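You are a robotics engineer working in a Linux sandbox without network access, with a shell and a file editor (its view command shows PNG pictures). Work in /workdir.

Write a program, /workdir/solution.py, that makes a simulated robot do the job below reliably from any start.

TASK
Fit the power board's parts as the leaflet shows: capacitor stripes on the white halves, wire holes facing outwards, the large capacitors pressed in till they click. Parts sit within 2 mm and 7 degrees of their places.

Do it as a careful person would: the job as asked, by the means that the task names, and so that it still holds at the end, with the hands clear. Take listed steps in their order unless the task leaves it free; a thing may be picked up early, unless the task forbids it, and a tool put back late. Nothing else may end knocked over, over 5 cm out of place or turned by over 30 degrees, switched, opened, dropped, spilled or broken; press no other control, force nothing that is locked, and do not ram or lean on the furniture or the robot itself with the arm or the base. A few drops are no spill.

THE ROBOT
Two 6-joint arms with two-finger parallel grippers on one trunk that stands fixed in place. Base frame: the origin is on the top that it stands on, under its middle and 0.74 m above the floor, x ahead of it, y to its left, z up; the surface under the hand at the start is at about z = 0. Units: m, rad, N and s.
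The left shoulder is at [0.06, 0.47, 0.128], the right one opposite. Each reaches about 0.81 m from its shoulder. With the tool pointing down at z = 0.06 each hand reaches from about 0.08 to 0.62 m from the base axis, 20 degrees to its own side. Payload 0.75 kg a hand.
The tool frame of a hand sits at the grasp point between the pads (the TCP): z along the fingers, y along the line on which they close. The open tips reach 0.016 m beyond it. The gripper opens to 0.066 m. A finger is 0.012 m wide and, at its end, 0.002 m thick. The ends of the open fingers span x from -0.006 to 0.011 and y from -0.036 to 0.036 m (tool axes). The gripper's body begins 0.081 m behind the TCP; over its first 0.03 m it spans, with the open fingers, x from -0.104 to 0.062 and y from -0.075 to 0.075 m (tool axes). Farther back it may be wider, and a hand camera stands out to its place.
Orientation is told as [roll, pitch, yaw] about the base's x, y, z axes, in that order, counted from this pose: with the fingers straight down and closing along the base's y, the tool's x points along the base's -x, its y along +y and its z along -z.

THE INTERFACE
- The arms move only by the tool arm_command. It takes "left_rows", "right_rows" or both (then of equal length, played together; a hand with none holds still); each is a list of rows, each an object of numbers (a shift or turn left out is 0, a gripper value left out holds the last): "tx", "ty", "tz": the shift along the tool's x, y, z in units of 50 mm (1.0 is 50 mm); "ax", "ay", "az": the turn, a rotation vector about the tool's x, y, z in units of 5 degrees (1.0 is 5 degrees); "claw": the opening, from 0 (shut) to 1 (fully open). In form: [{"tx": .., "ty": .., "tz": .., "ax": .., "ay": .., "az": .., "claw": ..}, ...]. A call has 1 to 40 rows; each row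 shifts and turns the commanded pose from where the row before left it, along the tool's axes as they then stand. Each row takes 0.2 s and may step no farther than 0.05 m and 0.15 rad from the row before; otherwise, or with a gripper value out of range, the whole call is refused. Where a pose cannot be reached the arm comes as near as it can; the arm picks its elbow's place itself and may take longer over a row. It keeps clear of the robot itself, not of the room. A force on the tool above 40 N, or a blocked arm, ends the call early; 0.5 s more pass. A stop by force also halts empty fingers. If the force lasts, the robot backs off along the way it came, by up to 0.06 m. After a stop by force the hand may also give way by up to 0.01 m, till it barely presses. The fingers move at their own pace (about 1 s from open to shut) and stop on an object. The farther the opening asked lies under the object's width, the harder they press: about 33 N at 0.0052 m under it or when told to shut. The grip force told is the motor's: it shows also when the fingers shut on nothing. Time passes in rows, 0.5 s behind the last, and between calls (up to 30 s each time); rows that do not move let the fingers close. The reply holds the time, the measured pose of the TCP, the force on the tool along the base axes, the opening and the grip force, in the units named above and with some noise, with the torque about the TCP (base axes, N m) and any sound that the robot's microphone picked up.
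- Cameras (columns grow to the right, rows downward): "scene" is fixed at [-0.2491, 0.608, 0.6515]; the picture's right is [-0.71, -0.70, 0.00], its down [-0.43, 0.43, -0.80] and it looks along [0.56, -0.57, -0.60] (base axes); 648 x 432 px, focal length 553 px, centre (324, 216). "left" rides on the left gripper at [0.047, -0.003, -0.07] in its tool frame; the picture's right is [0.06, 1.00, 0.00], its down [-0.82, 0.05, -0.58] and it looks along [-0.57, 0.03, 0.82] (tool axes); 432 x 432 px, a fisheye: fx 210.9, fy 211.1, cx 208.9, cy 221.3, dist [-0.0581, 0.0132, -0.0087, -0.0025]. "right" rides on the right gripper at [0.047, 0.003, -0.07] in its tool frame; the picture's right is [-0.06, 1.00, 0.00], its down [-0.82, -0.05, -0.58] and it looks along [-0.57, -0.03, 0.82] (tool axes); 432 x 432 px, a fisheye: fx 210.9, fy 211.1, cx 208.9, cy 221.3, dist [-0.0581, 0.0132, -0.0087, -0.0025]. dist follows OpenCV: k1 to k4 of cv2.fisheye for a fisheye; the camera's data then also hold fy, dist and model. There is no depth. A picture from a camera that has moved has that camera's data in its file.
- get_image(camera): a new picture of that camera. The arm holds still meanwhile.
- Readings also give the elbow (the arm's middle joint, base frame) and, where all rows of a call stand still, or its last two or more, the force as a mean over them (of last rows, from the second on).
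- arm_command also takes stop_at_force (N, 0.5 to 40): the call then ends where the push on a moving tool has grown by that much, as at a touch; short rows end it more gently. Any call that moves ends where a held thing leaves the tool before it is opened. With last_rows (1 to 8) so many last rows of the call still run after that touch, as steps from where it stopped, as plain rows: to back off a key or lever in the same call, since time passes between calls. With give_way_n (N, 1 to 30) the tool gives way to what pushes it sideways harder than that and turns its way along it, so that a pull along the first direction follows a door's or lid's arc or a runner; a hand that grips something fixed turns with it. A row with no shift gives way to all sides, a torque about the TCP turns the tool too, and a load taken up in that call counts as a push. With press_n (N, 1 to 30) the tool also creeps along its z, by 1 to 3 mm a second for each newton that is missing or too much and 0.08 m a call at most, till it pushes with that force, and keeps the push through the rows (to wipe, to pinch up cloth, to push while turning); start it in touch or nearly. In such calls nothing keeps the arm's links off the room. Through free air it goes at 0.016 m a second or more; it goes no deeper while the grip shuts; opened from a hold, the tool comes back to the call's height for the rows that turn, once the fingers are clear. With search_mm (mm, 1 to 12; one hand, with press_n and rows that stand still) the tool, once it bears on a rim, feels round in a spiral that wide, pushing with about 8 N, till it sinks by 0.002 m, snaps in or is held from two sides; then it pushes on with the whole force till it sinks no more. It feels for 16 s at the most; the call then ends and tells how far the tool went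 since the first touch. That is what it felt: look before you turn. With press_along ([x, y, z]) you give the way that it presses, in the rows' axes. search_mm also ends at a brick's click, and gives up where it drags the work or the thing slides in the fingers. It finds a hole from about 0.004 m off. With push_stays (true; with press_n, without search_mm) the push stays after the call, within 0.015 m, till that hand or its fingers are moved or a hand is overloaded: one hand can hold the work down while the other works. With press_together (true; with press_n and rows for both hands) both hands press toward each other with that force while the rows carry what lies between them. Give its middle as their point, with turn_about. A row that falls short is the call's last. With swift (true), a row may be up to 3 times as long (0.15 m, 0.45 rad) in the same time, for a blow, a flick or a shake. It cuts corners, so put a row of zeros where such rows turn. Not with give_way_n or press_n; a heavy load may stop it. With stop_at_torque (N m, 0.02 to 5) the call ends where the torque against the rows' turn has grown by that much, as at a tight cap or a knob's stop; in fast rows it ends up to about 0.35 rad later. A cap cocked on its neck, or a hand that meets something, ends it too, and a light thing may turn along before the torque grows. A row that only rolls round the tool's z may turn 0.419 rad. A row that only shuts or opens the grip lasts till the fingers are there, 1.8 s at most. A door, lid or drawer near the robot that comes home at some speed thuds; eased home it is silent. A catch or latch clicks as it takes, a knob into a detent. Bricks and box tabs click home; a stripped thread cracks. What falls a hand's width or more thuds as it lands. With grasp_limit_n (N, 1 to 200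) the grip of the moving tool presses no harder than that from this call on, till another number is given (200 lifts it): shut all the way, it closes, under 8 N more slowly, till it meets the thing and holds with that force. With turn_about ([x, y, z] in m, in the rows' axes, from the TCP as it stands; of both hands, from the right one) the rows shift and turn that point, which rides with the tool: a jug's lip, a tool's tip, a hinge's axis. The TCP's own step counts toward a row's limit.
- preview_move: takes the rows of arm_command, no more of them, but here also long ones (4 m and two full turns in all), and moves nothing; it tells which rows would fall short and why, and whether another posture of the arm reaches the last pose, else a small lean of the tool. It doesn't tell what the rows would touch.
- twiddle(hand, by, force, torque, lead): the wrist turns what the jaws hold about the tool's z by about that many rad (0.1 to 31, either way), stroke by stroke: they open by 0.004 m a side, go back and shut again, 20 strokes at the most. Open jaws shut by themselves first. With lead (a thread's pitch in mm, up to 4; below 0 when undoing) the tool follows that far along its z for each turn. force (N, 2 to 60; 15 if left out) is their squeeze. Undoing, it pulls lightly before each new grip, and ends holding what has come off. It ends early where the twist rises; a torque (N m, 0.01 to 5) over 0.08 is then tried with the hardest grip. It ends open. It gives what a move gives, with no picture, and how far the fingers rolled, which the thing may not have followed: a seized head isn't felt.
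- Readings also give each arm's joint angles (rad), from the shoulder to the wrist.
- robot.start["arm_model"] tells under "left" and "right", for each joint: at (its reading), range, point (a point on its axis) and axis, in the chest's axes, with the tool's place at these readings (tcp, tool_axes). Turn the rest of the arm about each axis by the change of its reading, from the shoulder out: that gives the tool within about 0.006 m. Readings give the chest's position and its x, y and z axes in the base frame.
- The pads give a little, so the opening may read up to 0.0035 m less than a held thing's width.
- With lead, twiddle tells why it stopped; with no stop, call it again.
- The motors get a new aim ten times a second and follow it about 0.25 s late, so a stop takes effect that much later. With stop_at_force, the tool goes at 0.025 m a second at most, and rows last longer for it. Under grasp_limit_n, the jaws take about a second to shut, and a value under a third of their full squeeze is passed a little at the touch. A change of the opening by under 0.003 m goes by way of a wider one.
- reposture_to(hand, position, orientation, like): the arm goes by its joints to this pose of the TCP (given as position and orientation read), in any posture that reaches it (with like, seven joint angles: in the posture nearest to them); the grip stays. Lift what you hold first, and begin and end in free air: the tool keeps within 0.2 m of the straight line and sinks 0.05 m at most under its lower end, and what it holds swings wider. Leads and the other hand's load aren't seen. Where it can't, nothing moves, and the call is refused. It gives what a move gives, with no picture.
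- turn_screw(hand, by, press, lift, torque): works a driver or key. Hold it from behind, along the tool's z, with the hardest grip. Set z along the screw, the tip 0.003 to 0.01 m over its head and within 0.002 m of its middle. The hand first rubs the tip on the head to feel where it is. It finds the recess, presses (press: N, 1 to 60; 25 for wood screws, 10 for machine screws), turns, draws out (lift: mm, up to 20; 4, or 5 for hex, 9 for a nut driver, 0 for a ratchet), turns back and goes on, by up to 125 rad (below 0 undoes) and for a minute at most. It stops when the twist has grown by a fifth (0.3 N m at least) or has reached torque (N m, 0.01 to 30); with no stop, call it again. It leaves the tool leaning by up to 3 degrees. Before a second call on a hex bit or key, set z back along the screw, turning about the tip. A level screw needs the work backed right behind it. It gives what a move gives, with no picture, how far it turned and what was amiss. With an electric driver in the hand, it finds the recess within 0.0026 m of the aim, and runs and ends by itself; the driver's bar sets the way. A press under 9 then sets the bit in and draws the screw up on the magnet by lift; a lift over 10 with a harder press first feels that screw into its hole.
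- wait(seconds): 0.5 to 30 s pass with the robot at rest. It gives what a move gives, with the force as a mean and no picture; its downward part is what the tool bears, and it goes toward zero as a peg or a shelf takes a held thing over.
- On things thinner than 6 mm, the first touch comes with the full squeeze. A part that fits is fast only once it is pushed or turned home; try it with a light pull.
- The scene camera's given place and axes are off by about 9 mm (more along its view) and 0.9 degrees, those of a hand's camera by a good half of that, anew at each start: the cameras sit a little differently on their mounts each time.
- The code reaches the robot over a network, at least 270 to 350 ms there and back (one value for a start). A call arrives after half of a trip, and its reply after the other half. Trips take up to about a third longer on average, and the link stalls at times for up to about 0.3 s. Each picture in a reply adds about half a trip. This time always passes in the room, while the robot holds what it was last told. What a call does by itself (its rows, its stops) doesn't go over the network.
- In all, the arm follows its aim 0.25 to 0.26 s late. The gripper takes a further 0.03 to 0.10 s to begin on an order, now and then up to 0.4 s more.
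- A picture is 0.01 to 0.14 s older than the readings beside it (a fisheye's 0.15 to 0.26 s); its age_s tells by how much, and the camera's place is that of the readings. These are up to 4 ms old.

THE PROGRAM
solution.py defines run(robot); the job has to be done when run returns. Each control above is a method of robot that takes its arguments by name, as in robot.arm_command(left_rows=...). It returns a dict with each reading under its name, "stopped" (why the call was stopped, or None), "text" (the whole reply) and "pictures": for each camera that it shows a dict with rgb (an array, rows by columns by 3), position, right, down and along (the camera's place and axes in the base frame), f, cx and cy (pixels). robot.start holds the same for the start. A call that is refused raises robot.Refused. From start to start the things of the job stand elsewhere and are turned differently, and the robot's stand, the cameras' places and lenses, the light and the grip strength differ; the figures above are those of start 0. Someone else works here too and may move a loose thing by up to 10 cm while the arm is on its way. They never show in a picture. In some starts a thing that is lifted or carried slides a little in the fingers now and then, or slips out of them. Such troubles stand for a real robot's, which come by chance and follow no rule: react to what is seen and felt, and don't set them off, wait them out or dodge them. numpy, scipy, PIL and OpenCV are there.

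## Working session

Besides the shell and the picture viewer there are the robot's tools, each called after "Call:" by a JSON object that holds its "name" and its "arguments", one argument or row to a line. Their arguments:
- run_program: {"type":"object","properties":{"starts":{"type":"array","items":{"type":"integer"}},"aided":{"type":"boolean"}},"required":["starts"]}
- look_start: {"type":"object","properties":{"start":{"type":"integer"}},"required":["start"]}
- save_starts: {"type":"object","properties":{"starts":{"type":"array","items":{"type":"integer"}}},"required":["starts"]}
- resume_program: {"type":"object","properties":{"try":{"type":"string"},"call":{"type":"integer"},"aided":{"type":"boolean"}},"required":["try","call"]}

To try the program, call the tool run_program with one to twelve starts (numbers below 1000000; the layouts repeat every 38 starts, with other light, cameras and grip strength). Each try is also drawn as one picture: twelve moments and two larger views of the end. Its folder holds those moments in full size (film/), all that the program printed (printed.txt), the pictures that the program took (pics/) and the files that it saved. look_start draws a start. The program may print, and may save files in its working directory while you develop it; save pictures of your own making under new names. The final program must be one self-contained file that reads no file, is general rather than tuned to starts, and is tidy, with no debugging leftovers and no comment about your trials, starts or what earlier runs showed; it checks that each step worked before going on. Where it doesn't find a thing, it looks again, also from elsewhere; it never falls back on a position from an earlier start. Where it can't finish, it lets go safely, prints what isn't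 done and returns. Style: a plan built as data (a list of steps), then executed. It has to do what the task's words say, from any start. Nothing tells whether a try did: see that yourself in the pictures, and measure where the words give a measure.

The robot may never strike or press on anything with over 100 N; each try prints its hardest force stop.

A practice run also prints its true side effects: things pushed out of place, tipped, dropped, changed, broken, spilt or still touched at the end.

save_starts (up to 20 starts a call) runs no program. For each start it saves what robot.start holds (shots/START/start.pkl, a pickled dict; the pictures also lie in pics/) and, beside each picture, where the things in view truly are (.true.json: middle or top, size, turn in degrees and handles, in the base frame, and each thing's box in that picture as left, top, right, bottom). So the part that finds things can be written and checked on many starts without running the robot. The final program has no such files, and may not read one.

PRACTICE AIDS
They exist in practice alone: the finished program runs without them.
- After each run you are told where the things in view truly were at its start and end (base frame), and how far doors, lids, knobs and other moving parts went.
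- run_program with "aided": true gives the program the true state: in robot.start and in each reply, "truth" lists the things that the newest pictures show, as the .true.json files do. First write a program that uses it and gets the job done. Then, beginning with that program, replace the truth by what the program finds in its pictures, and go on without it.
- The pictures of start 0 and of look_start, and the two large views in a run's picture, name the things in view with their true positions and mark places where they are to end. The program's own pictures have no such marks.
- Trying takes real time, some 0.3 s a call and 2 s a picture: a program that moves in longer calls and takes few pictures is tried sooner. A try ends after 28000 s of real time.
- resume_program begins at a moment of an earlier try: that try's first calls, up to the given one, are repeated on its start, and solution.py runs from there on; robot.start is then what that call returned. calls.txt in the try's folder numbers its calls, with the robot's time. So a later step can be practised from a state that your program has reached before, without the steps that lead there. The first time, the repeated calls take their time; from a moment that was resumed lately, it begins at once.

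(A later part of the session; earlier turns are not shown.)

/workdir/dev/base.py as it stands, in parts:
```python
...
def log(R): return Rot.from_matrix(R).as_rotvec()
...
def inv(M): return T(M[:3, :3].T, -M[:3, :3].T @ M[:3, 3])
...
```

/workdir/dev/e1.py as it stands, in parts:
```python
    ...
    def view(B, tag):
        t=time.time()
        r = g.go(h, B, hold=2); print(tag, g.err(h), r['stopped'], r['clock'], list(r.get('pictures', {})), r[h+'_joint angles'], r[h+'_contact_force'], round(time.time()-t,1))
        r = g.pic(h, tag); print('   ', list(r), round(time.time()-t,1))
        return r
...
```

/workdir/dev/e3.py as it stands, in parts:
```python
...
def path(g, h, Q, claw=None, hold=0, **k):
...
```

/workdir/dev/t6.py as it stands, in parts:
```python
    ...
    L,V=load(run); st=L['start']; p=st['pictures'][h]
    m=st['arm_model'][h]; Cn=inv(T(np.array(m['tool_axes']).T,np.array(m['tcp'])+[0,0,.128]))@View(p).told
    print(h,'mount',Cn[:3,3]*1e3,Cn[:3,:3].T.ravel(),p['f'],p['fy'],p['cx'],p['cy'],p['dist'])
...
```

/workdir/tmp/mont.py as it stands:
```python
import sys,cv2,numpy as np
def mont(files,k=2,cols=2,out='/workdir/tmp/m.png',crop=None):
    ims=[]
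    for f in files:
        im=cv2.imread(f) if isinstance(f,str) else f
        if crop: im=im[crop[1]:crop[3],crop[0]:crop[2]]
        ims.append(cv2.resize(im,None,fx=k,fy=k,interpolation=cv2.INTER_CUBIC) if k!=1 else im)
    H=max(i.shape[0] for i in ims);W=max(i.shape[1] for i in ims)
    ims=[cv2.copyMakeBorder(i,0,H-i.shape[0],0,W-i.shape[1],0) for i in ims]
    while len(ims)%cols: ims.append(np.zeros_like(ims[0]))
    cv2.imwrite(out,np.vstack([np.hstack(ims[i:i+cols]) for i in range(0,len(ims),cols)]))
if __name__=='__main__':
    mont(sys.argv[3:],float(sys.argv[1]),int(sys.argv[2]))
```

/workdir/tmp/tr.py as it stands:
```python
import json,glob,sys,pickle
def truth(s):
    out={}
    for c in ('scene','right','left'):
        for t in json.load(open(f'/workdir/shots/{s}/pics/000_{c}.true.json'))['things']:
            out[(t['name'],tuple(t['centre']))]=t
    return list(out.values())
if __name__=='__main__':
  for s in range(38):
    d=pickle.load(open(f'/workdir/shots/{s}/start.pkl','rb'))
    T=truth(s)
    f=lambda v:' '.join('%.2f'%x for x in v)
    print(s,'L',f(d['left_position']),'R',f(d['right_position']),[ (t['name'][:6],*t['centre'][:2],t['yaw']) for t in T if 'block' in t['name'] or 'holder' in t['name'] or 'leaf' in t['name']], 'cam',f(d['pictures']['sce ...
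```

View /workdir/tmp/m.png

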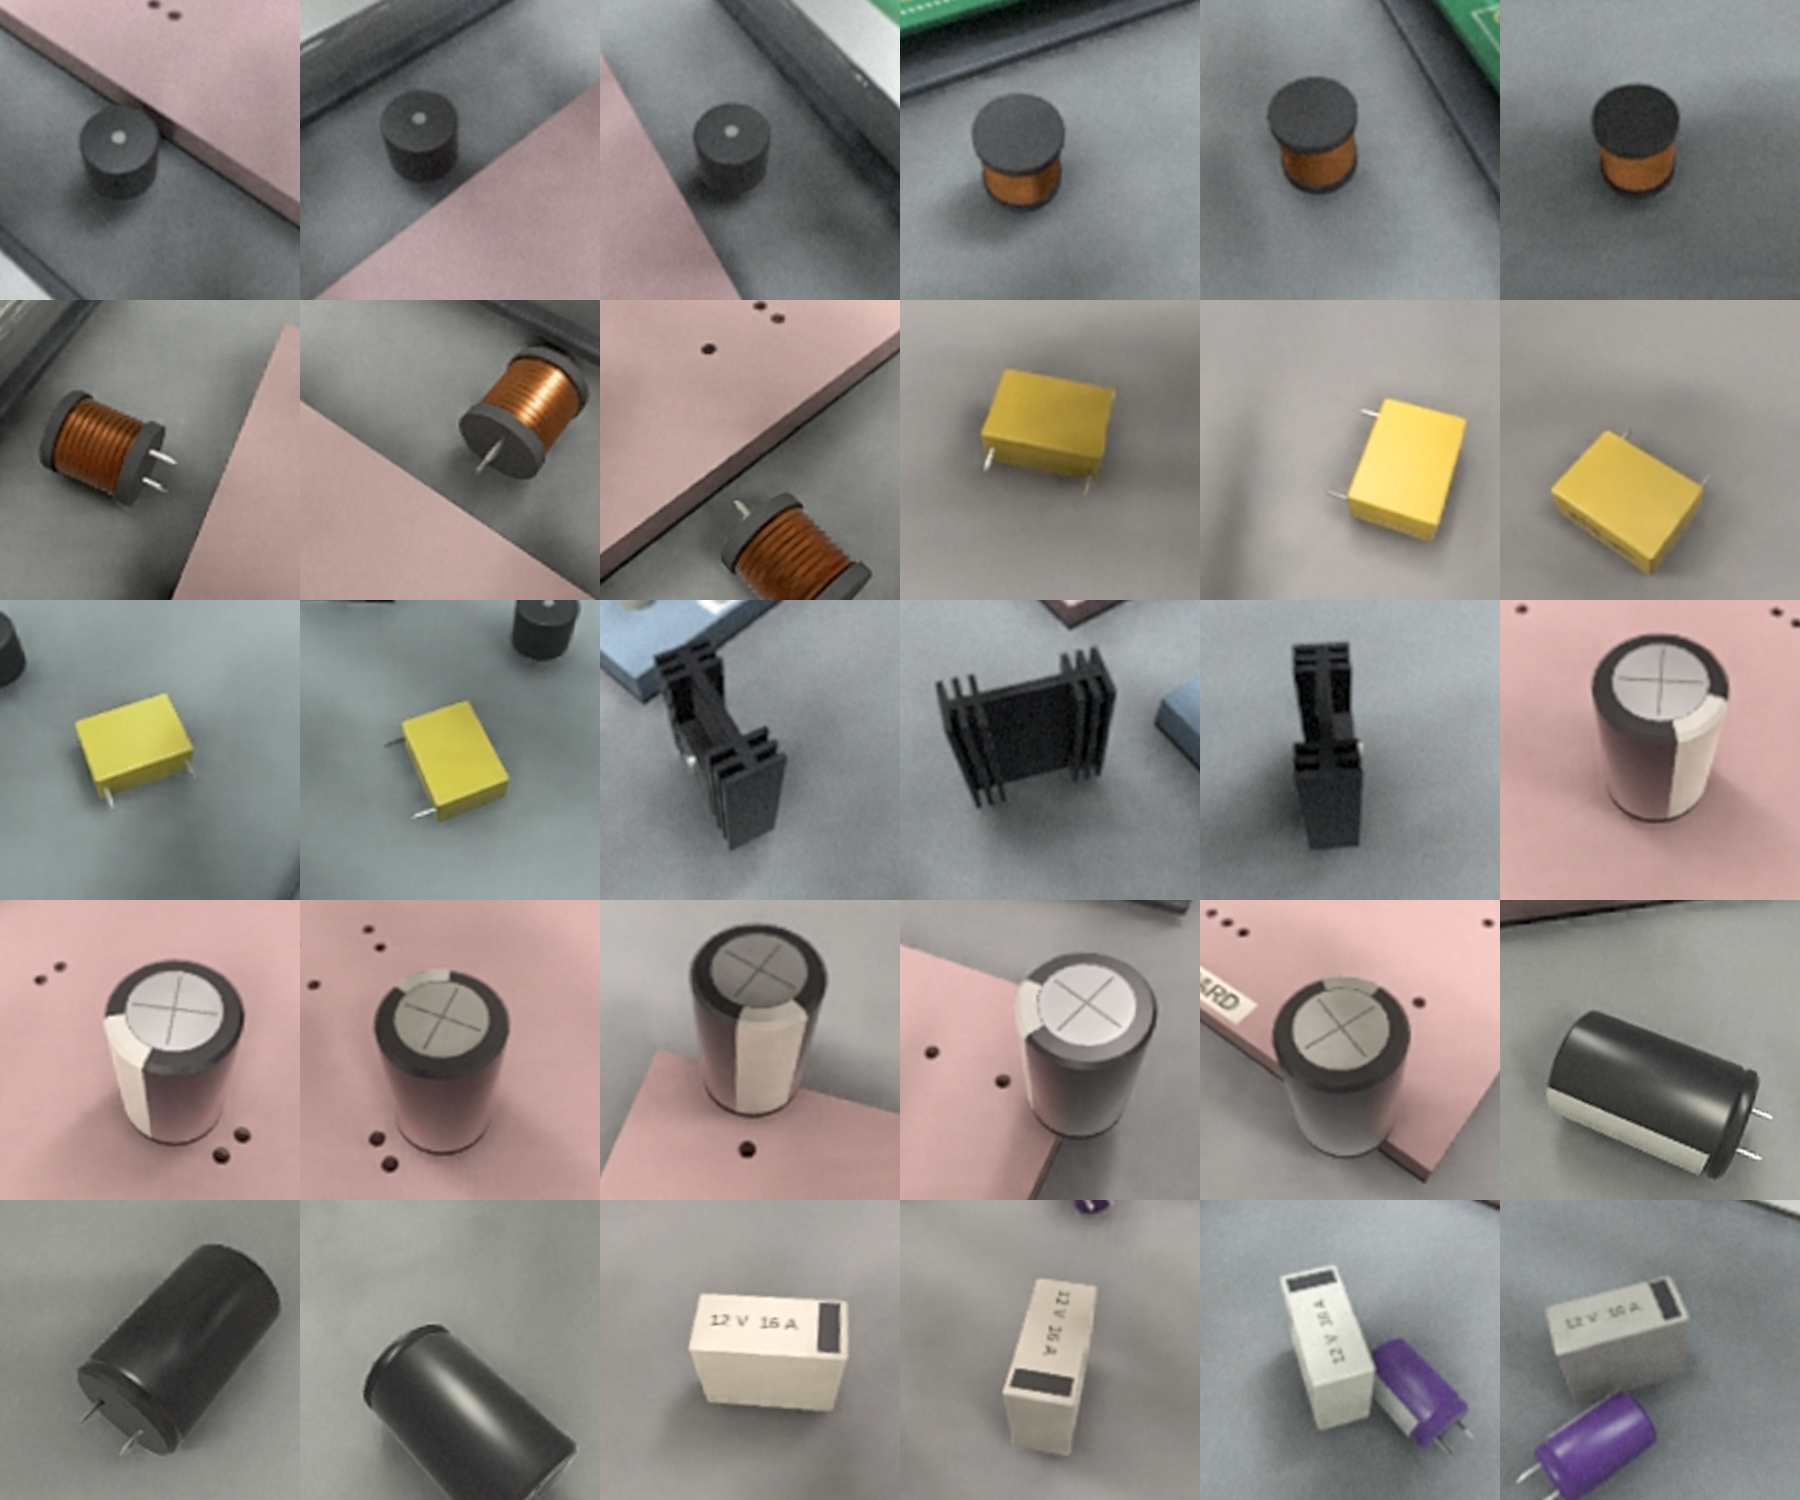

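View /workdir/tmp/m1.png

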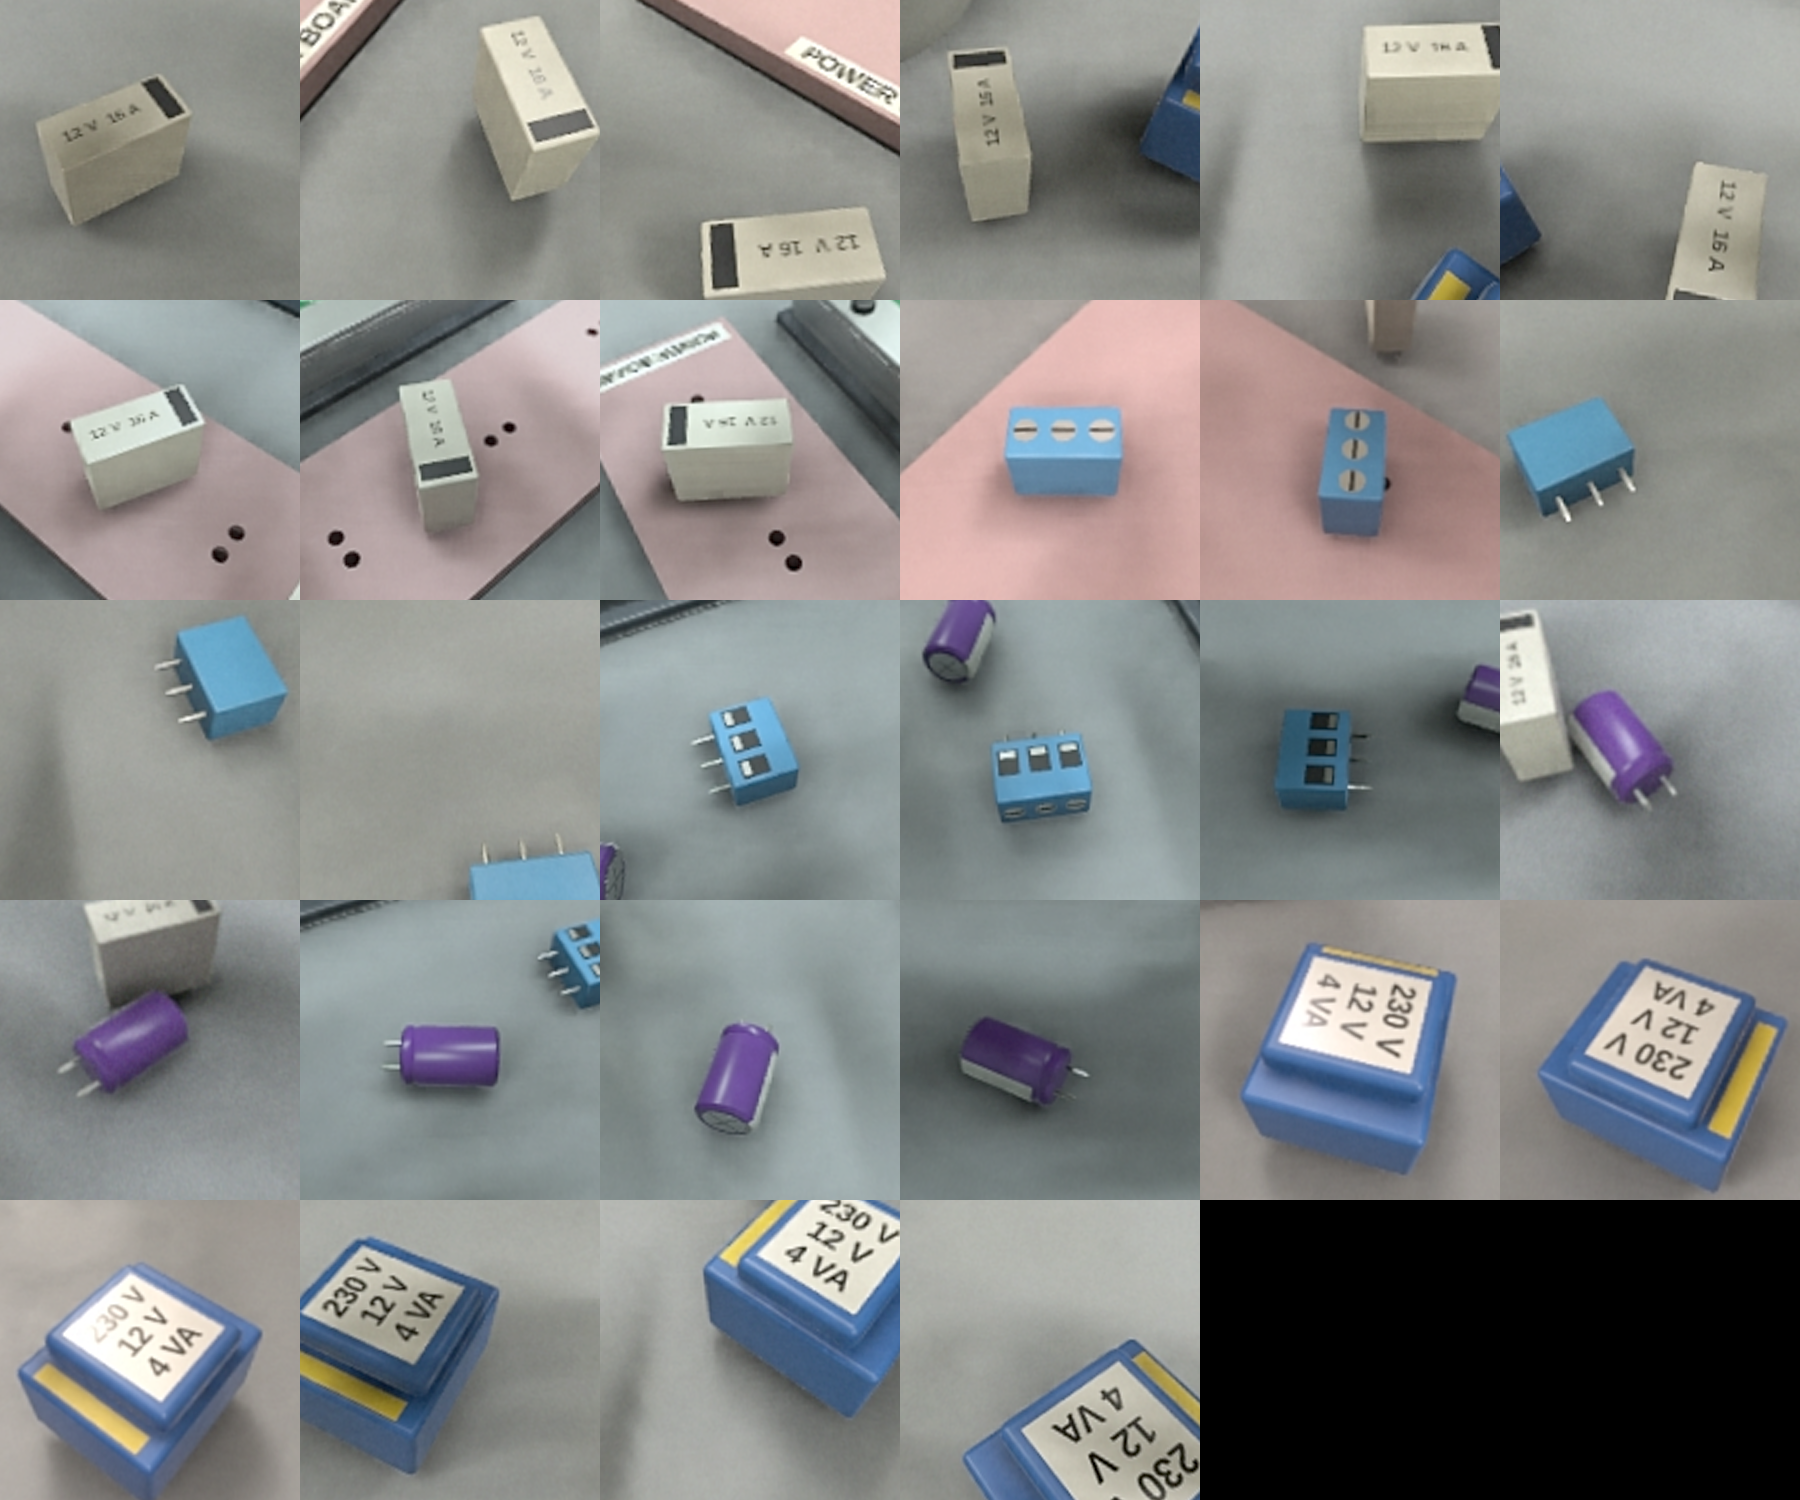

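View /workdir/tmp/m2.png

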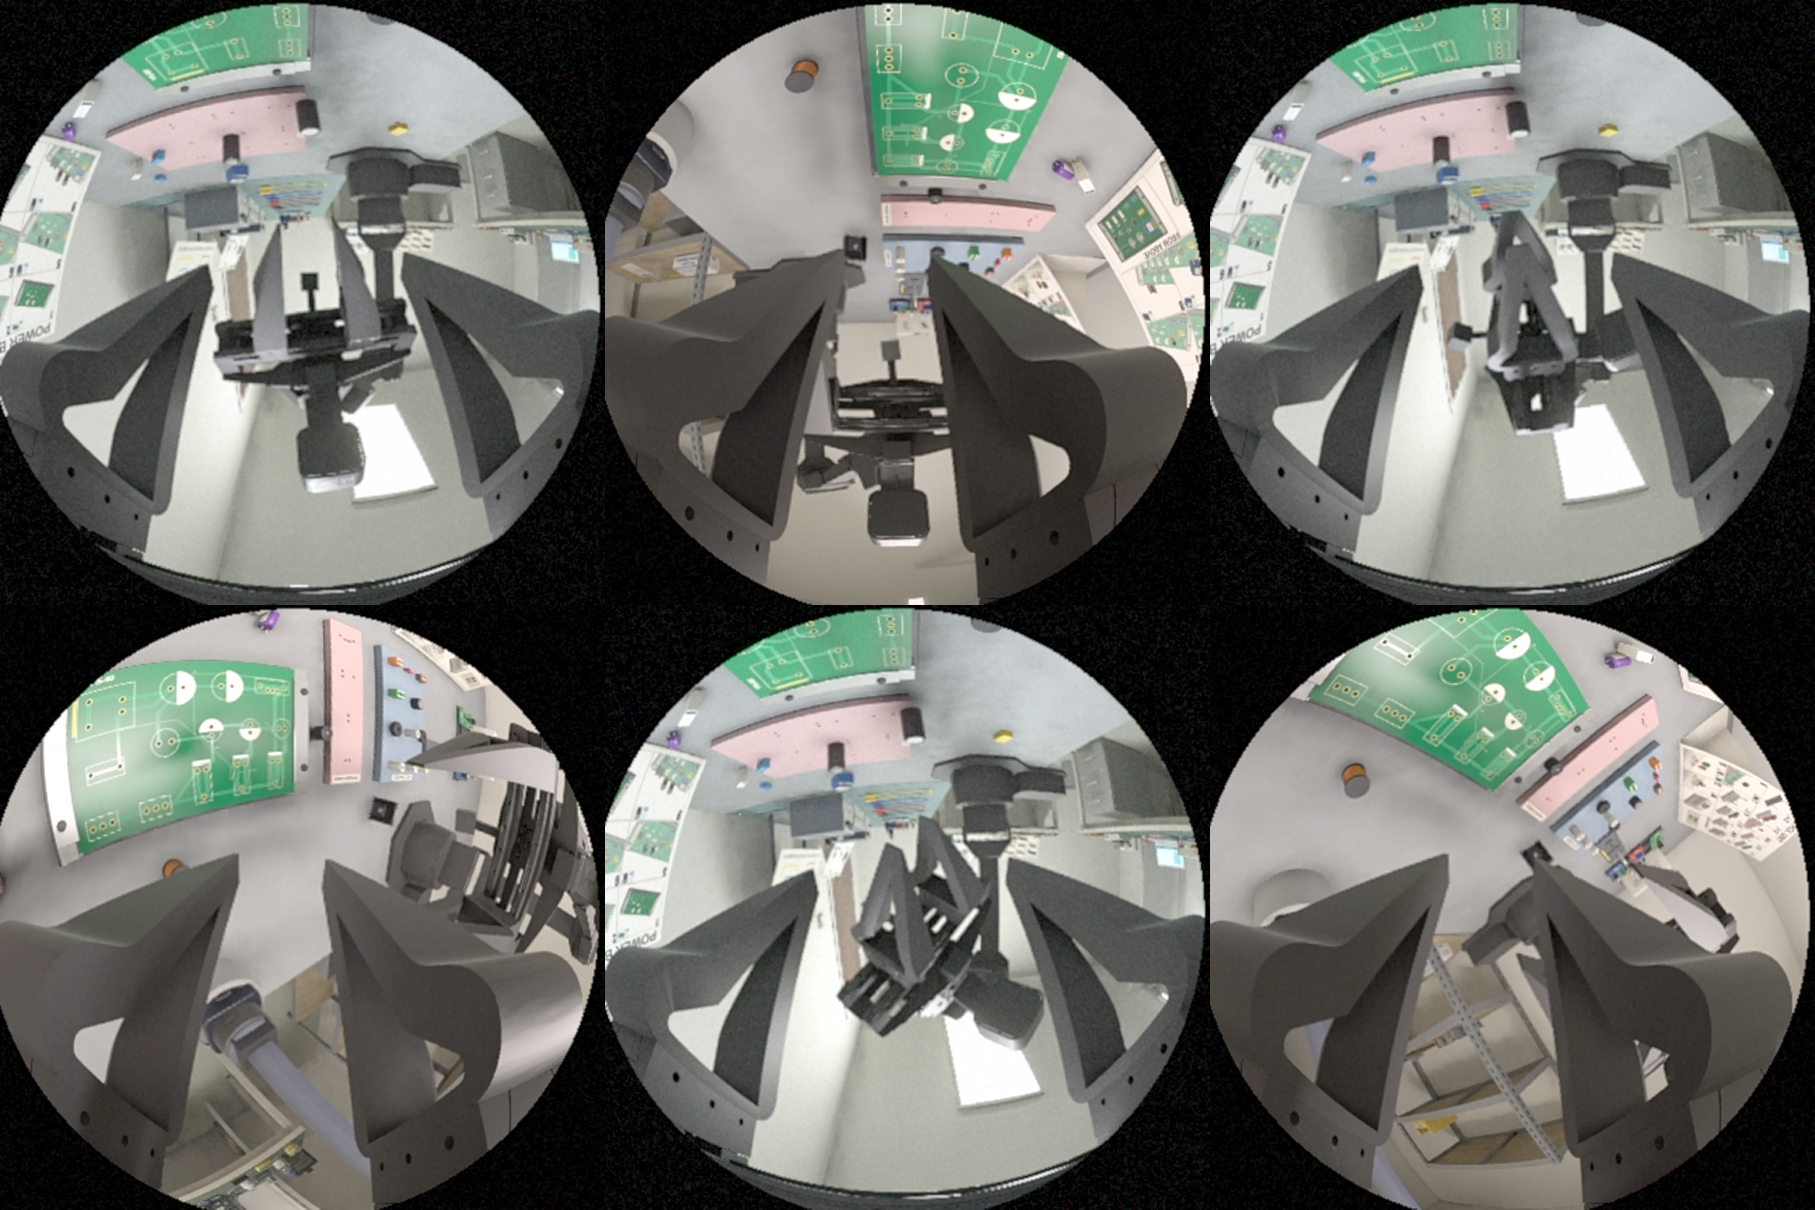

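```bash
mkdir -p /workdir/src; cd /workdir/src; cat > 10_geometry.py <<'E'
import itertools
import time
from dataclasses import dataclass, field

import cv2
import numpy as np
from scipy.optimize import least_squares
from scipy.spatial import cKDTree

MM = 1e-3
DEG = np.pi / 180
UP = np.array([0.0, 0.0, 1.0])


# ---------------------------------------------------------------- geometry

def rx(a):
    c, s = np.cos(a), np.sin(a)
    return np.array([[1, 0, 0], [0, c, -s], [0, s, c]])


def ry(a):
    c, s = np.cos(a), np.sin(a)
    return np.array([[c, 0, s], [0, 1, 0], [-s, 0, c]])


def rz(a):
    c, s = np.cos(a), np.sin(a)
    return np.array([[c, -s, 0], [s, c, 0], [0, 0, 1]])


def turn(vector):
    """The rotation matrix of a rotation vector."""
    return cv2.Rodrigues(np.array(vector, float))[0]


def rotvec(R):
    """The rotation vector of a rotation matrix."""
    v = np.array([R[2, 1] - R[1, 2], R[0, 2] - R[2, 0], R[1, 0] - R[0, 1]]) / 2
    s, c = np.linalg.norm(v), (np.trace(R) - 1) / 2
    if s > 1e-6:
        return v * (np.arctan2(s, c) / s)
    return v if c > 0 else cv2.Rodrigues(np.array(R, float))[0].ravel()


def pose(R=None, p=(0, 0, 0)):
    M = np.eye(4)
    if R is not None:
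        M[:3, :3] = R
    M[:3, 3] = p
    return M


def shift(x=0.0, y=0.0, z=0.0):
    return pose(None, (x, y, z))


def inverse(M):
    return pose(M[:3, :3].T, -M[:3, :3].T @ M[:3, 3])


def from_twist(x):
    """The pose of six numbers: a rotation vector and a shift."""
    return pose(turn(x[:3]), x[3:6])


def to_twist(M):
    return np.concatenate([rotvec(M[:3, :3]), M[:3, 3]])


def moved(M, points):
    return np.asarray(points) @ M[:3, :3].T + M[:3, 3]


def unit(v):
    return v / np.maximum(np.linalg.norm(v, axis=-1, keepdims=True), 1e-12)


def blend(A, B, t):
    """The pose at the share t of the straight way from A to B."""
    R = A[:3, :3] @ turn(t * rotvec(A[:3, :3].T @ B[:3, :3]))
    return pose(R, A[:3, 3] * (1 - t) + B[:3, 3] * t)


def apart(A, B):
    """Distance and angle between two poses."""
    return np.linalg.norm(A[:3, 3] - B[:3, 3]), np.linalg.norm(rotvec(A[:3, :3].T @ B[:3, :3]))


DOWN = np.diag([-1.0, 1.0, -1.0])


def pointing(yaw=0.0, pitch=0.0, roll=0.0):
    """A tool orientation, counted from the fingers pointing straight down."""
    return rz(yaw) @ ry(pitch) @ rx(roll) @ DOWN

E
cat > 20_view.py <<'E'

# ---------------------------------------------------------------- pictures

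class View:
    """A picture with its lens and its camera's pose."""

    WIDEST = 1.35

    def __init__(self, data):
        self.rgb = np.asarray(data["rgb"], np.uint8)
        self.focal = np.array([data["f"], data.get("fy", data["f"])])
        self.centre = np.array([data["cx"], data["cy"]])
        self.dist = np.array(data["dist"]) if data.get("model") == "fisheye" else None
        u, _, v = np.linalg.svd(np.array([data["right"], data["down"], data["along"]]).T)
        self.told = pose(u @ v, data["position"])
        self.pose = self.told
        self.arm = None
        self.joints = None

    def _bent(self, t):
        u, k = t * t, self.dist
        return t * (1 + u * (k[0] + u * (k[1] + u * (k[2] + u * k[3]))))

    def pixels(self, points, camera=None):
        camera = self.pose if camera is None else camera
        X = (points - camera[:3, 3]) @ camera[:3, :3]
        if self.dist is None:
            return X[..., :2] / np.maximum(X[..., 2:], 1e-6) * self.focal + self.centre
        r = np.maximum(np.hypot(X[..., 0], X[..., 1]), 1e-12)
        bent = self._bent(np.minimum(np.arctan2(r, X[..., 2]), self.WIDEST))
        return X[..., :2] * (bent / r)[..., None] * self.focal + self.centre

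    def rays(self, uv, camera=None):
        camera = self.pose if camera is None else camera
        m = (np.asarray(uv, float) - self.centre) / self.focal
        r = np.maximum(np.hypot(m[..., 0], m[..., 1]), 1e-12)
        if self.dist is None:
            t = np.arctan(r)
        else:
            table = np.linspace(0, self.WIDEST, 400)
            t = np.interp(r, self._bent(table), table)
        local = np.concatenate([m * (np.sin(t) / r)[..., None], np.cos(t)[..., None]], -1)
        return local @ camera[:3, :3].T

    def on_level(self, uv, height):
        """Where these pixels' rays meet a level plane."""
        d, eye = self.rays(uv), self.pose[:3, 3]
        return eye + d * ((height - eye[2]) / np.minimum(d[..., 2], -1e-3))[..., None]


def sample(image, uv):
    """The image's values at an array of pixel places."""
    flat = np.asarray(uv, np.float32).reshape(-1, 2)
    n = len(flat)
    grid = np.zeros((max(1, -(-n // 1024)) * 1024, 2), np.float32)
    grid[:n] = flat
    values = cv2.remap(image, grid.reshape(-1, 1024, 2), None, cv2.INTER_LINEAR)
    return values.reshape((-1,) + image.shape[2:])[:n].reshape(uv.shape[:-1] + image.shape[2:])

E
cat > 30_kinematics.py <<'E'

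# ---------------------------------------------------------------- kinematics

SIDE = {"left": 1.0, "right": -1.0}
ELBOW_OFFSET, UPPER_ARM, FOREARM, HAND = 0.05955, 0.3, 0.3, 0.19974
JOINT_LOW = np.array([-3.054, -1.815, 0.035, -3.054, -1.833, -3.054])
JOINT_HIGH = np.array([3.054, 1.222, 3.107, 3.054, 2.199, 3.054])


class Kinematics:
    """One arm's joints and tool, as its motors tell them and as they truly lie."""

    SPREAD = np.repeat([0.02, 0.003, 0.04, 0.04, 0.012, 0.005, 0.004], 3)

    def __init__(self, side, start):
        self.side, self.sign = side, -SIDE[side]
        model = start["arm_model"][side]
        chest = np.array(start["chest position"])
        self.shoulder = chest + model["point"][1]
        tool = self.nominal(np.array(model["at"])[[0, 1, 3, 4, 5, 6]])
        self.told_mount = inverse(tool) @ View(start["pictures"][side]).told
        self.set_errors(np.zeros(len(self.SPREAD)))

    def set_errors(self, x):
        """Takes the errors of the stand (6), the joints (6), the camera's mount (6) and sag (3)."""
        self.errors = x
        self.stand = shift(*self.shoulder) @ from_twist(x[:6]) @ shift(*-self.shoulder)
        self.mount = self.told_mount @ from_twist(x[12:18])

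    def chain(self, q):
        """The nominal tool pose, elbow and wrist."""
        upper = rz(self.sign * q[0]) @ ry(q[1])
        elbow = self.shoulder + upper @ [ELBOW_OFFSET, 0, UPPER_ARM]
        fore = upper @ ry(q[2])
        wrist = elbow + fore[:, 2] * FOREARM
        R = fore @ rz(self.sign * q[3]) @ ry(q[4]) @ rz(self.sign * q[5])
        return pose(R, wrist + R[:, 2] * HAND), elbow, wrist

    def nominal(self, q):
        return self.chain(q)[0]

    def nominal_joints(self, tool, flipped=False):
        """The joints for a nominal tool pose, or None beyond the arm's length."""
        w = tool[:3, 3] - tool[:3, 2] * HAND - self.shoulder
        upper, bend = np.hypot(ELBOW_OFFSET, UPPER_ARM), np.arctan2(ELBOW_OFFSET, UPPER_ARM)
        c = (w @ w - upper ** 2 - FOREARM ** 2) / (2 * upper * FOREARM)
        if abs(c) > 1:
            return None
        waist, elbow = np.arctan2(w[1], w[0]), np.arccos(c)
        lift = np.arctan2(np.hypot(w[0], w[1]), w[2])
        lift -= np.arctan2(FOREARM * np.sin(elbow), upper + FOREARM * c)
        X = (rz(waist) @ ry(lift + elbow)).T @ tool[:3, :3]
        k = -1.0 if flipped else 1.0
        return np.array([self.sign * waist, lift - bend, elbow + bend,
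                         self.sign * np.arctan2(k * X[1, 2], k * X[0, 2]),
                         k * np.arccos(np.clip(X[2, 2], -1, 1)),
                         self.sign * np.arctan2(k * X[2, 1], -k * X[2, 0])])

    def joint_errors(self, q):
        """How far the links lie from the motors' angles."""
        fore = q[1] + q[2]
        hand = np.sin(fore) * np.cos(q[4]) + np.cos(fore) * np.sin(q[4]) * np.cos(q[3])
        load = np.array([np.sin(q[1] + 0.2) + 0.6 * np.sin(fore), np.sin(fore), hand])
        errors = self.errors[6:12].copy()
        errors[[1, 2, 4]] += self.errors[18:21] * load
        return errors

    def tool(self, q):
        return self.stand @ self.nominal(q + self.joint_errors(q))

    def camera(self, q):
        return self.tool(q) @ self.mount

    def joints(self, tool):
        """The motors' angles that bring the tool truly to this pose, or None."""
        q = self.nominal_joints(inverse(self.stand) @ tool)
        return None if q is None else q - self.joint_errors(q - self.errors[6:12])

E
cat > 40_board.py <<'E'

# ---------------------------------------------------------------- the board

BOARD_TOP = 0.022

# Each part's pins, in mm from its middle, in its own axes.
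PINS = {
    "film capacitor": [(-11.1, 0), (11.1, 0)],
    "buzzer": [(-3.8, 0), (3.8, 0)],
    "screw terminal": [(-7.62, 0), (0, 0), (7.62, 0)],
    "choke": [(-5, 0), (5, 0)],
    "small capacitor": [(-3.75, 0), (3.75, 0)],
    "power relay": [(-3.78, 11), (3.78, 11), (0, -11)],
    "transformer": [(-12.5, -10), (-12.5, 10), (12.5, -5), (12.5, 5)],
    "heat sink": [(-13.4, 0), (-5.45, -4), (0, -4), (5.45, -4), (13.4, 0)],
    "large capacitor": [(-5, 0), (5, 0)],
}

# The leaflet, in its order: part, place on the board (mm) and turn (degrees). A capacitor's
# stripe is on its +x, a terminal's wire holes on its -y, a relay's bar on its +y.
LEAFLET = [
    ("film capacitor", -72, -14, 0),
    ("buzzer", 82, 0, 0),
    ("screw terminal", -80, -52, 0),
    ("screw terminal", -38, -52, 0),
    ("choke", -26, -4, 0),
    ("small capacitor", 12, 0, 90),
    ("small capacitor", 48, 0, -90),
    ("power relay", 2, -42, 0),
    ("power relay", 38, -42, 0),
    ("power relay", 74, -42, 0),
    ("transformer", -70, 32, 0),
    ("heat sink", 72, 42, 0),
    ("large capacitor", -16, 40, 0),
    ("large capacitor", 26, 40, 0),
]


def pin_points(name):
    return np.array([(x, y, 0) for x, y in PINS[name]]) * MM


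def place_pose(x, y, degrees):
    return pose(rz(degrees * DEG), (x * MM, y * MM, 0))


HOLES = np.vstack([moved(place_pose(*place), pin_points(name)) for name, *place in LEAFLET])


def hole_candidates(view, camera, scale, reach):
    """Pixels that look like ringed holes, for a camera's pose in the board's frame."""
    xs, ys = (np.arange(-r, r, 1 / scale) for r in reach)
    plane = np.stack([*np.meshgrid(xs, ys), np.zeros((len(ys), len(xs)))], -1) * MM
    flat = sample(view.rgb.astype(np.float32), view.pixels(plane, camera))
    light = flat[..., 0] * 0.7 + flat[..., 1] * 0.3
    g = np.arange(-3 * scale, 3 * scale + 1) / scale
    r = np.hypot(*np.meshgrid(g, g))
    ring, core = np.exp(-((r - 1.9) / 0.6) ** 2), np.exp(-(r / 0.8) ** 2)
    score = cv2.filter2D(light, -1, ring / ring.sum() - core / core.sum())
    score /= cv2.GaussianBlur(light, (0, 0), 2 * scale) + 20
    peak = (score == cv2.dilate(score, np.ones((4 * scale + 1,) * 2))) & (score > 0.05)
    i, j = np.nonzero(peak[1:-1, 1:-1])
    best = np.argsort(-score[i + 1, j + 1])[:150]
    i, j = i[best] + 1, j[best] + 1

    def between(before, after):
        return (before - after) / np.minimum(before - 2 * score[i, j] + after, -1e-9) / 2 / scale

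    x = xs[j] + between(score[i, j - 1], score[i, j + 1])
    y = ys[i] + between(score[i - 1, j], score[i + 1, j])
    return np.c_[x, y, 0 * x] * MM


def fit_camera(view, camera, points, uv):
    """The camera's pose that shows these points at these pixels, and the fit's information."""
    for _ in range(6):
        now = view.pixels(points, camera)
        J = np.stack([(view.pixels(points, camera @ from_twist(d)) - now).ravel() / 1e-6
                      for d in np.eye(6) * 1e-6], 1)
        miss = np.linalg.norm(uv - now, axis=1)
        weight = np.repeat(1 / (1 + (miss / max(0.25, 2 * np.median(miss))) ** 2), 2)
        information = J.T @ (J * weight[:, None]) + np.eye(6)
        camera = camera @ from_twist(np.linalg.solve(information, J.T @ (weight * (uv - now).ravel())))
    return camera, information / 0.15 ** 2


def match_holes(view, camera, found, guess, tolerances):
    """Pairs holes with candidates ever more tightly. Gives the camera, information and count."""
    uv, information, count = view.pixels(found, camera), None, 0
    for tolerance in tolerances:
        distance, index = cKDTree(found).query(guess)
        paired = distance < tolerance * MM
        count = paired.sum()
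        if count < 7:
            return camera, None, 0
        camera, information = fit_camera(view, camera, HOLES[paired], uv[index[paired]])
        d = view.rays(uv, camera)
        found, guess = camera[:3, 3] - d * (camera[2, 3] / d[:, 2:]), HOLES
    return camera, information, count


def register_board(view, camera, doubt):
    """The camera's pose in the board's frame, from a guess that is off by up to doubt (m)."""
    if doubt > 0.002:
        found = hole_candidates(view, camera, 2, np.array([100, 65]) + doubt / MM)
        if len(found) < 7:
            return camera, None, 0
        tree, options = cKDTree(found), []
        wide = doubt > 0.015
        for angle in np.arange(-12, 13, 2) * DEG if wide else (-2 * DEG, 0, 2 * DEG):
            for size in (0.88, 0.92, 0.96, 1, 1.04, 1.08, 1.13) if wide else (0.96, 1, 1.04):
                pattern = size * HOLES @ rz(angle).T
                moves = (found[:, None] - pattern).reshape(-1, 3)
                moves = moves[np.linalg.norm(moves, axis=1) < doubt]
                if len(moves):
                    votes = cKDTree(moves).query_ball_point(moves, 0.0025, return_length=True)
                    guess = pattern + moves[votes.argmax()]
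                    options.append((np.exp(-(tree.query(guess)[0] / 0.0025) ** 2).sum(), guess))
        options.sort(key=lambda option: -option[0])
        tried = [match_holes(view, camera, found, guess, (3.5, 3, 2.5, 2, 1.2, 0.8))
                 for _, guess in options[:6]]
        camera, information, count = max(tried, key=lambda t: t[2], default=(camera, None, 0))
        if not count:
            return camera, None, 0
    found = hole_candidates(view, camera, 3, (95, 60))
    return match_holes(view, camera, found, HOLES, (2, 1, 0.7))


class Calibration:
    """Finds the board's pose and both arms' errors from the hand cameras' views of the board."""

    UNSTEADY = np.diag(np.repeat([0.001, 0.0002], 3) ** 2)

    def __init__(self, arms, board):
        self.arms, self.board, self.sightings = arms, board, []

    def add(self, view, doubt, least=14):
        camera, information, count = register_board(view, inverse(self.board) @ view.pose, doubt)
        if count < least:
            return False
        root = np.linalg.cholesky(np.linalg.inv(np.linalg.inv(information) + self.UNSTEADY)).T
        self.sightings.append((view.arm, view.joints, inverse(camera), root))
        self.solve()
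        return True

    def solve(self):
        def misses(x):
            self._set(x)
            back = inverse(self.board)
            seen = [root @ to_twist(from_board @ back @ arm.camera(q))
                    for arm, q, from_board, root in self.sightings]
            return np.concatenate(seen + [arm.errors / arm.SPREAD for arm in self.arms])

        yaw = rotvec(self.board[:3, :3])[2]
        x = np.concatenate([[*self.board[:2, 3], yaw]] + [arm.errors for arm in self.arms])
        self.fit = least_squares(misses, x, loss="soft_l1", f_scale=2.5, x_scale=0.01, max_nfev=12, ftol=1e-4)
        self._set(self.fit.x)

    def _set(self, x):
        self.board = pose(rz(x[2]), (x[0], x[1], BOARD_TOP))
        for arm, errors in zip(self.arms, np.split(x[3:], len(self.arms))):
            arm.set_errors(errors.copy())

E
cd ../dev; cat > lib.py <<'E'
import glob as _g, os as _o
_o.environ.setdefault('OPENBLAS_NUM_THREADS','1')
for _f in sorted(_g.glob('/workdir/src/*.py')): exec(compile(open(_f).read(),_f,'exec'))
import sys,glob,json,pickle
sys.path.insert(0,'/workdir/tmp')
from mont import mont
from tr import truth
np.set_printoptions(precision=3,suppress=True,linewidth=200)
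def save(name,im,k=1):
    if k!=1: im=cv2.resize(im,None,fx=k,fy=k,interpolation=cv2.INTER_CUBIC)
    cv2.imwrite('/workdir/tmp/'+name+'.png',np.ascontiguousarray(im[...,::-1] if im.ndim==3 else im))
def load_old(run):
    L=pickle.load(open(f'/workdir/runs/{run}/log.pkl','rb')); out=[]; last=L['start']
    K={h:Kinematics(h,L['start']) for h in SIDE}
    for e in L['log']:
        if e['kind']=='pic':
            v=View(e['rep']['pictures'][e['cam']]); v.read=last; v.tag=e.get('tag'); v.truth=e['rep'].get('truth'); out.append(v); v.name=e['cam']
            if e['cam'] in K:
                v.arm=K[e['cam']]; v.joints=v.arm.nominal_joints(v.told@inverse(v.arm.told_mount)); v.opening=last[e['cam']+'_grip_width']
        else: last=e['rep']
    return L,K,out
E
cat > t9.py <<'E'
exec(open('lib.py').read())
for run in ('009_start0','009_start9'):
    L,K,V=load_old(run); C=Calibration(list(K.values()),pose(rz(-np.pi/2),(0.275,-0.02,BOARD_TOP)))
    for h in K:
        n=0
        for v in V:
            if v.tag=='cal' and v.arm is K[h]:
                v.pose=v.arm.camera(v.joints); t=time.time()
                cam,inf,cnt=register_board(v,inverse(C.board)@v.pose,0.06 if n<2 else 0.014); t=time.time()-t
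                print(h,cnt,'pred err',to_twist(inverse(v.pose)@C.board@cam)*1e3,'%.2f'%t,end=' ');t=time.time()
                n+=C.add(v,0.06 if n<2 else 0.014); print('%.2f'%(time.time()-t))
    print(C.board[:2,3],rotvec(C.board[:3,:3])/DEG,'rms',np.sqrt((C.fit.fun[:6*len(C.sightings)]**2).mean()))
    for h in K: print(h,np.round(K[h].errors*1e3,1))
E
python3 t9.py
```

```text
left 23 pred err [-50.008  10.678  32.855   3.801  -4.73   13.14 ] 0.28 0.29
left 21 pred err [-15.316  -7.636  44.029  -3.58   -4.931   0.719] 0.25 0.36
left 29 pred err [-0.535 -2.072  1.537 -0.178  1.811  0.416] 0.13 0.21
left 21 pred err [ 2.419 -1.086 -1.329 -0.115  0.491  0.339] 0.17 0.26
left 27 pred err [ 1.522 -0.832  0.723 -0.163  0.155  0.081] 0.18 0.25
left 13 pred err [-1.724  0.684 -0.544  0.054 -0.17  -0.28 ] 0.15 0.17
left 24 pred err [ 4.387 -1.96  -0.065  0.08   0.56   0.031] 0.17 0.28
right 20 pred err [13.846 -9.719 -2.263 -0.056  9.098 -0.558] 0.34 0.61
right 18 pred err [ 2.312 -0.298 16.957 -3.462  1.725  4.294] 0.26 0.51
right 25 pred err [ 5.487  1.617  0.121 -0.092  3.138  0.142] 0.13 0.28
right 22 pred err [-6.701  0.315 -1.424 -0.041 -1.381 -0.393] 0.12 0.29
right 24 pred err [ 1.353 -4.652 -2.331  0.75   0.331  0.046] 0.12 0.24
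right 8 pred err [-44.496   6.748  -3.823   2.709  -8.48    0.393] 0.11 0.11
right 30 pred err [ 0.572 -5.605  0.296  0.655  0.075  0.017] 0.12 0.26
[ 0.273 -0.022] [  0.      0.    -90.222] rms 0.45023818471464916
left [  4.2 -11.3  -3.2  -0.1  -1.   -0.1  13.1  11.4   0.2 -42.2  -0.7 -11.5  -1.1  -1.4  -1.1   4.1  -0.1   7.   -0.8  -0.3   0.2]
right [12.4 -5.1 -1.7  0.1  1.  -0.4 -6.9  7.4  4.3 18.7  8.1  7.8 -7.7 -4.9 -1.3 -3.9  0.1 -2.9  2.   0.5 -2.2]
left 27 pred err [26.895 56.382  8.155 14.077  8.829 14.657] 0.27 0.31
left 21 pred err [41.894  0.708 -9.085 -6.579  4.371  7.652] 0.22 0.31
left 36 pred err [ 14.007   6.424 -13.721   1.65   -8.869  -1.123] 0.13 0.23
left 19 pred err [ 2.192  0.449 -1.184 -1.257  1.281  0.359] 0.12 0.22
left 27 pred err [-2.383 -3.445  0.027  0.16  -0.405  0.743] 0.12 0.18
left 17 pred err [-0.965 -0.783 -1.185  0.078 -0.816  0.176] 0.12 0.20
left 23 pred err [-0.727 -1.56  -0.857  0.587 -0.178 -0.205] 0.13 0.19
right 29 pred err [-16.99  -20.316  16.221  -4.226  -8.263 -12.794] 0.24 0.45
right 22 pred err [-2.338 10.453  6.28   0.624  0.522  1.024] 0.24 0.46
right 33 pred err [-6.636 -3.676 -5.42   2.37   6.434  0.408] 0.11 0.31
right 28 pred err [-4.556 -0.452 -0.465  0.096 -1.22   0.235] 0.11 0.29
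right 30 pred err [-1.443 -1.359 -1.148  0.209 -0.619 -0.241] 0.12 0.24
right 21 pred err [-1.64   5.704  4.814 -1.276 -0.142 -0.415] 0.12 0.25
right 29 pred err [-0.816 -3.418  0.396  0.353 -0.356  0.117] 0.13 0.28
[ 0.269 -0.02 ] [  0.      0.    -89.181] rms 0.6041928889059248
left [ -3.7  -5.2   3.    0.2  -0.5  -1.5 -12.1   2.6   6.6   2.1  57.3  20.4   3.3  -6.9  -8.8   4.9  -0.2   9.6   0.9   1.2  -0.4]
right [  5.    6.5   3.6  -0.2   0.5   0.4  14.6  -8.9   5.6 -15.8  -5.1  25.   -9.4  -7.2  -0.8  -4.9   3.2  -5.4   3.3  -0.6  -3.4]
```

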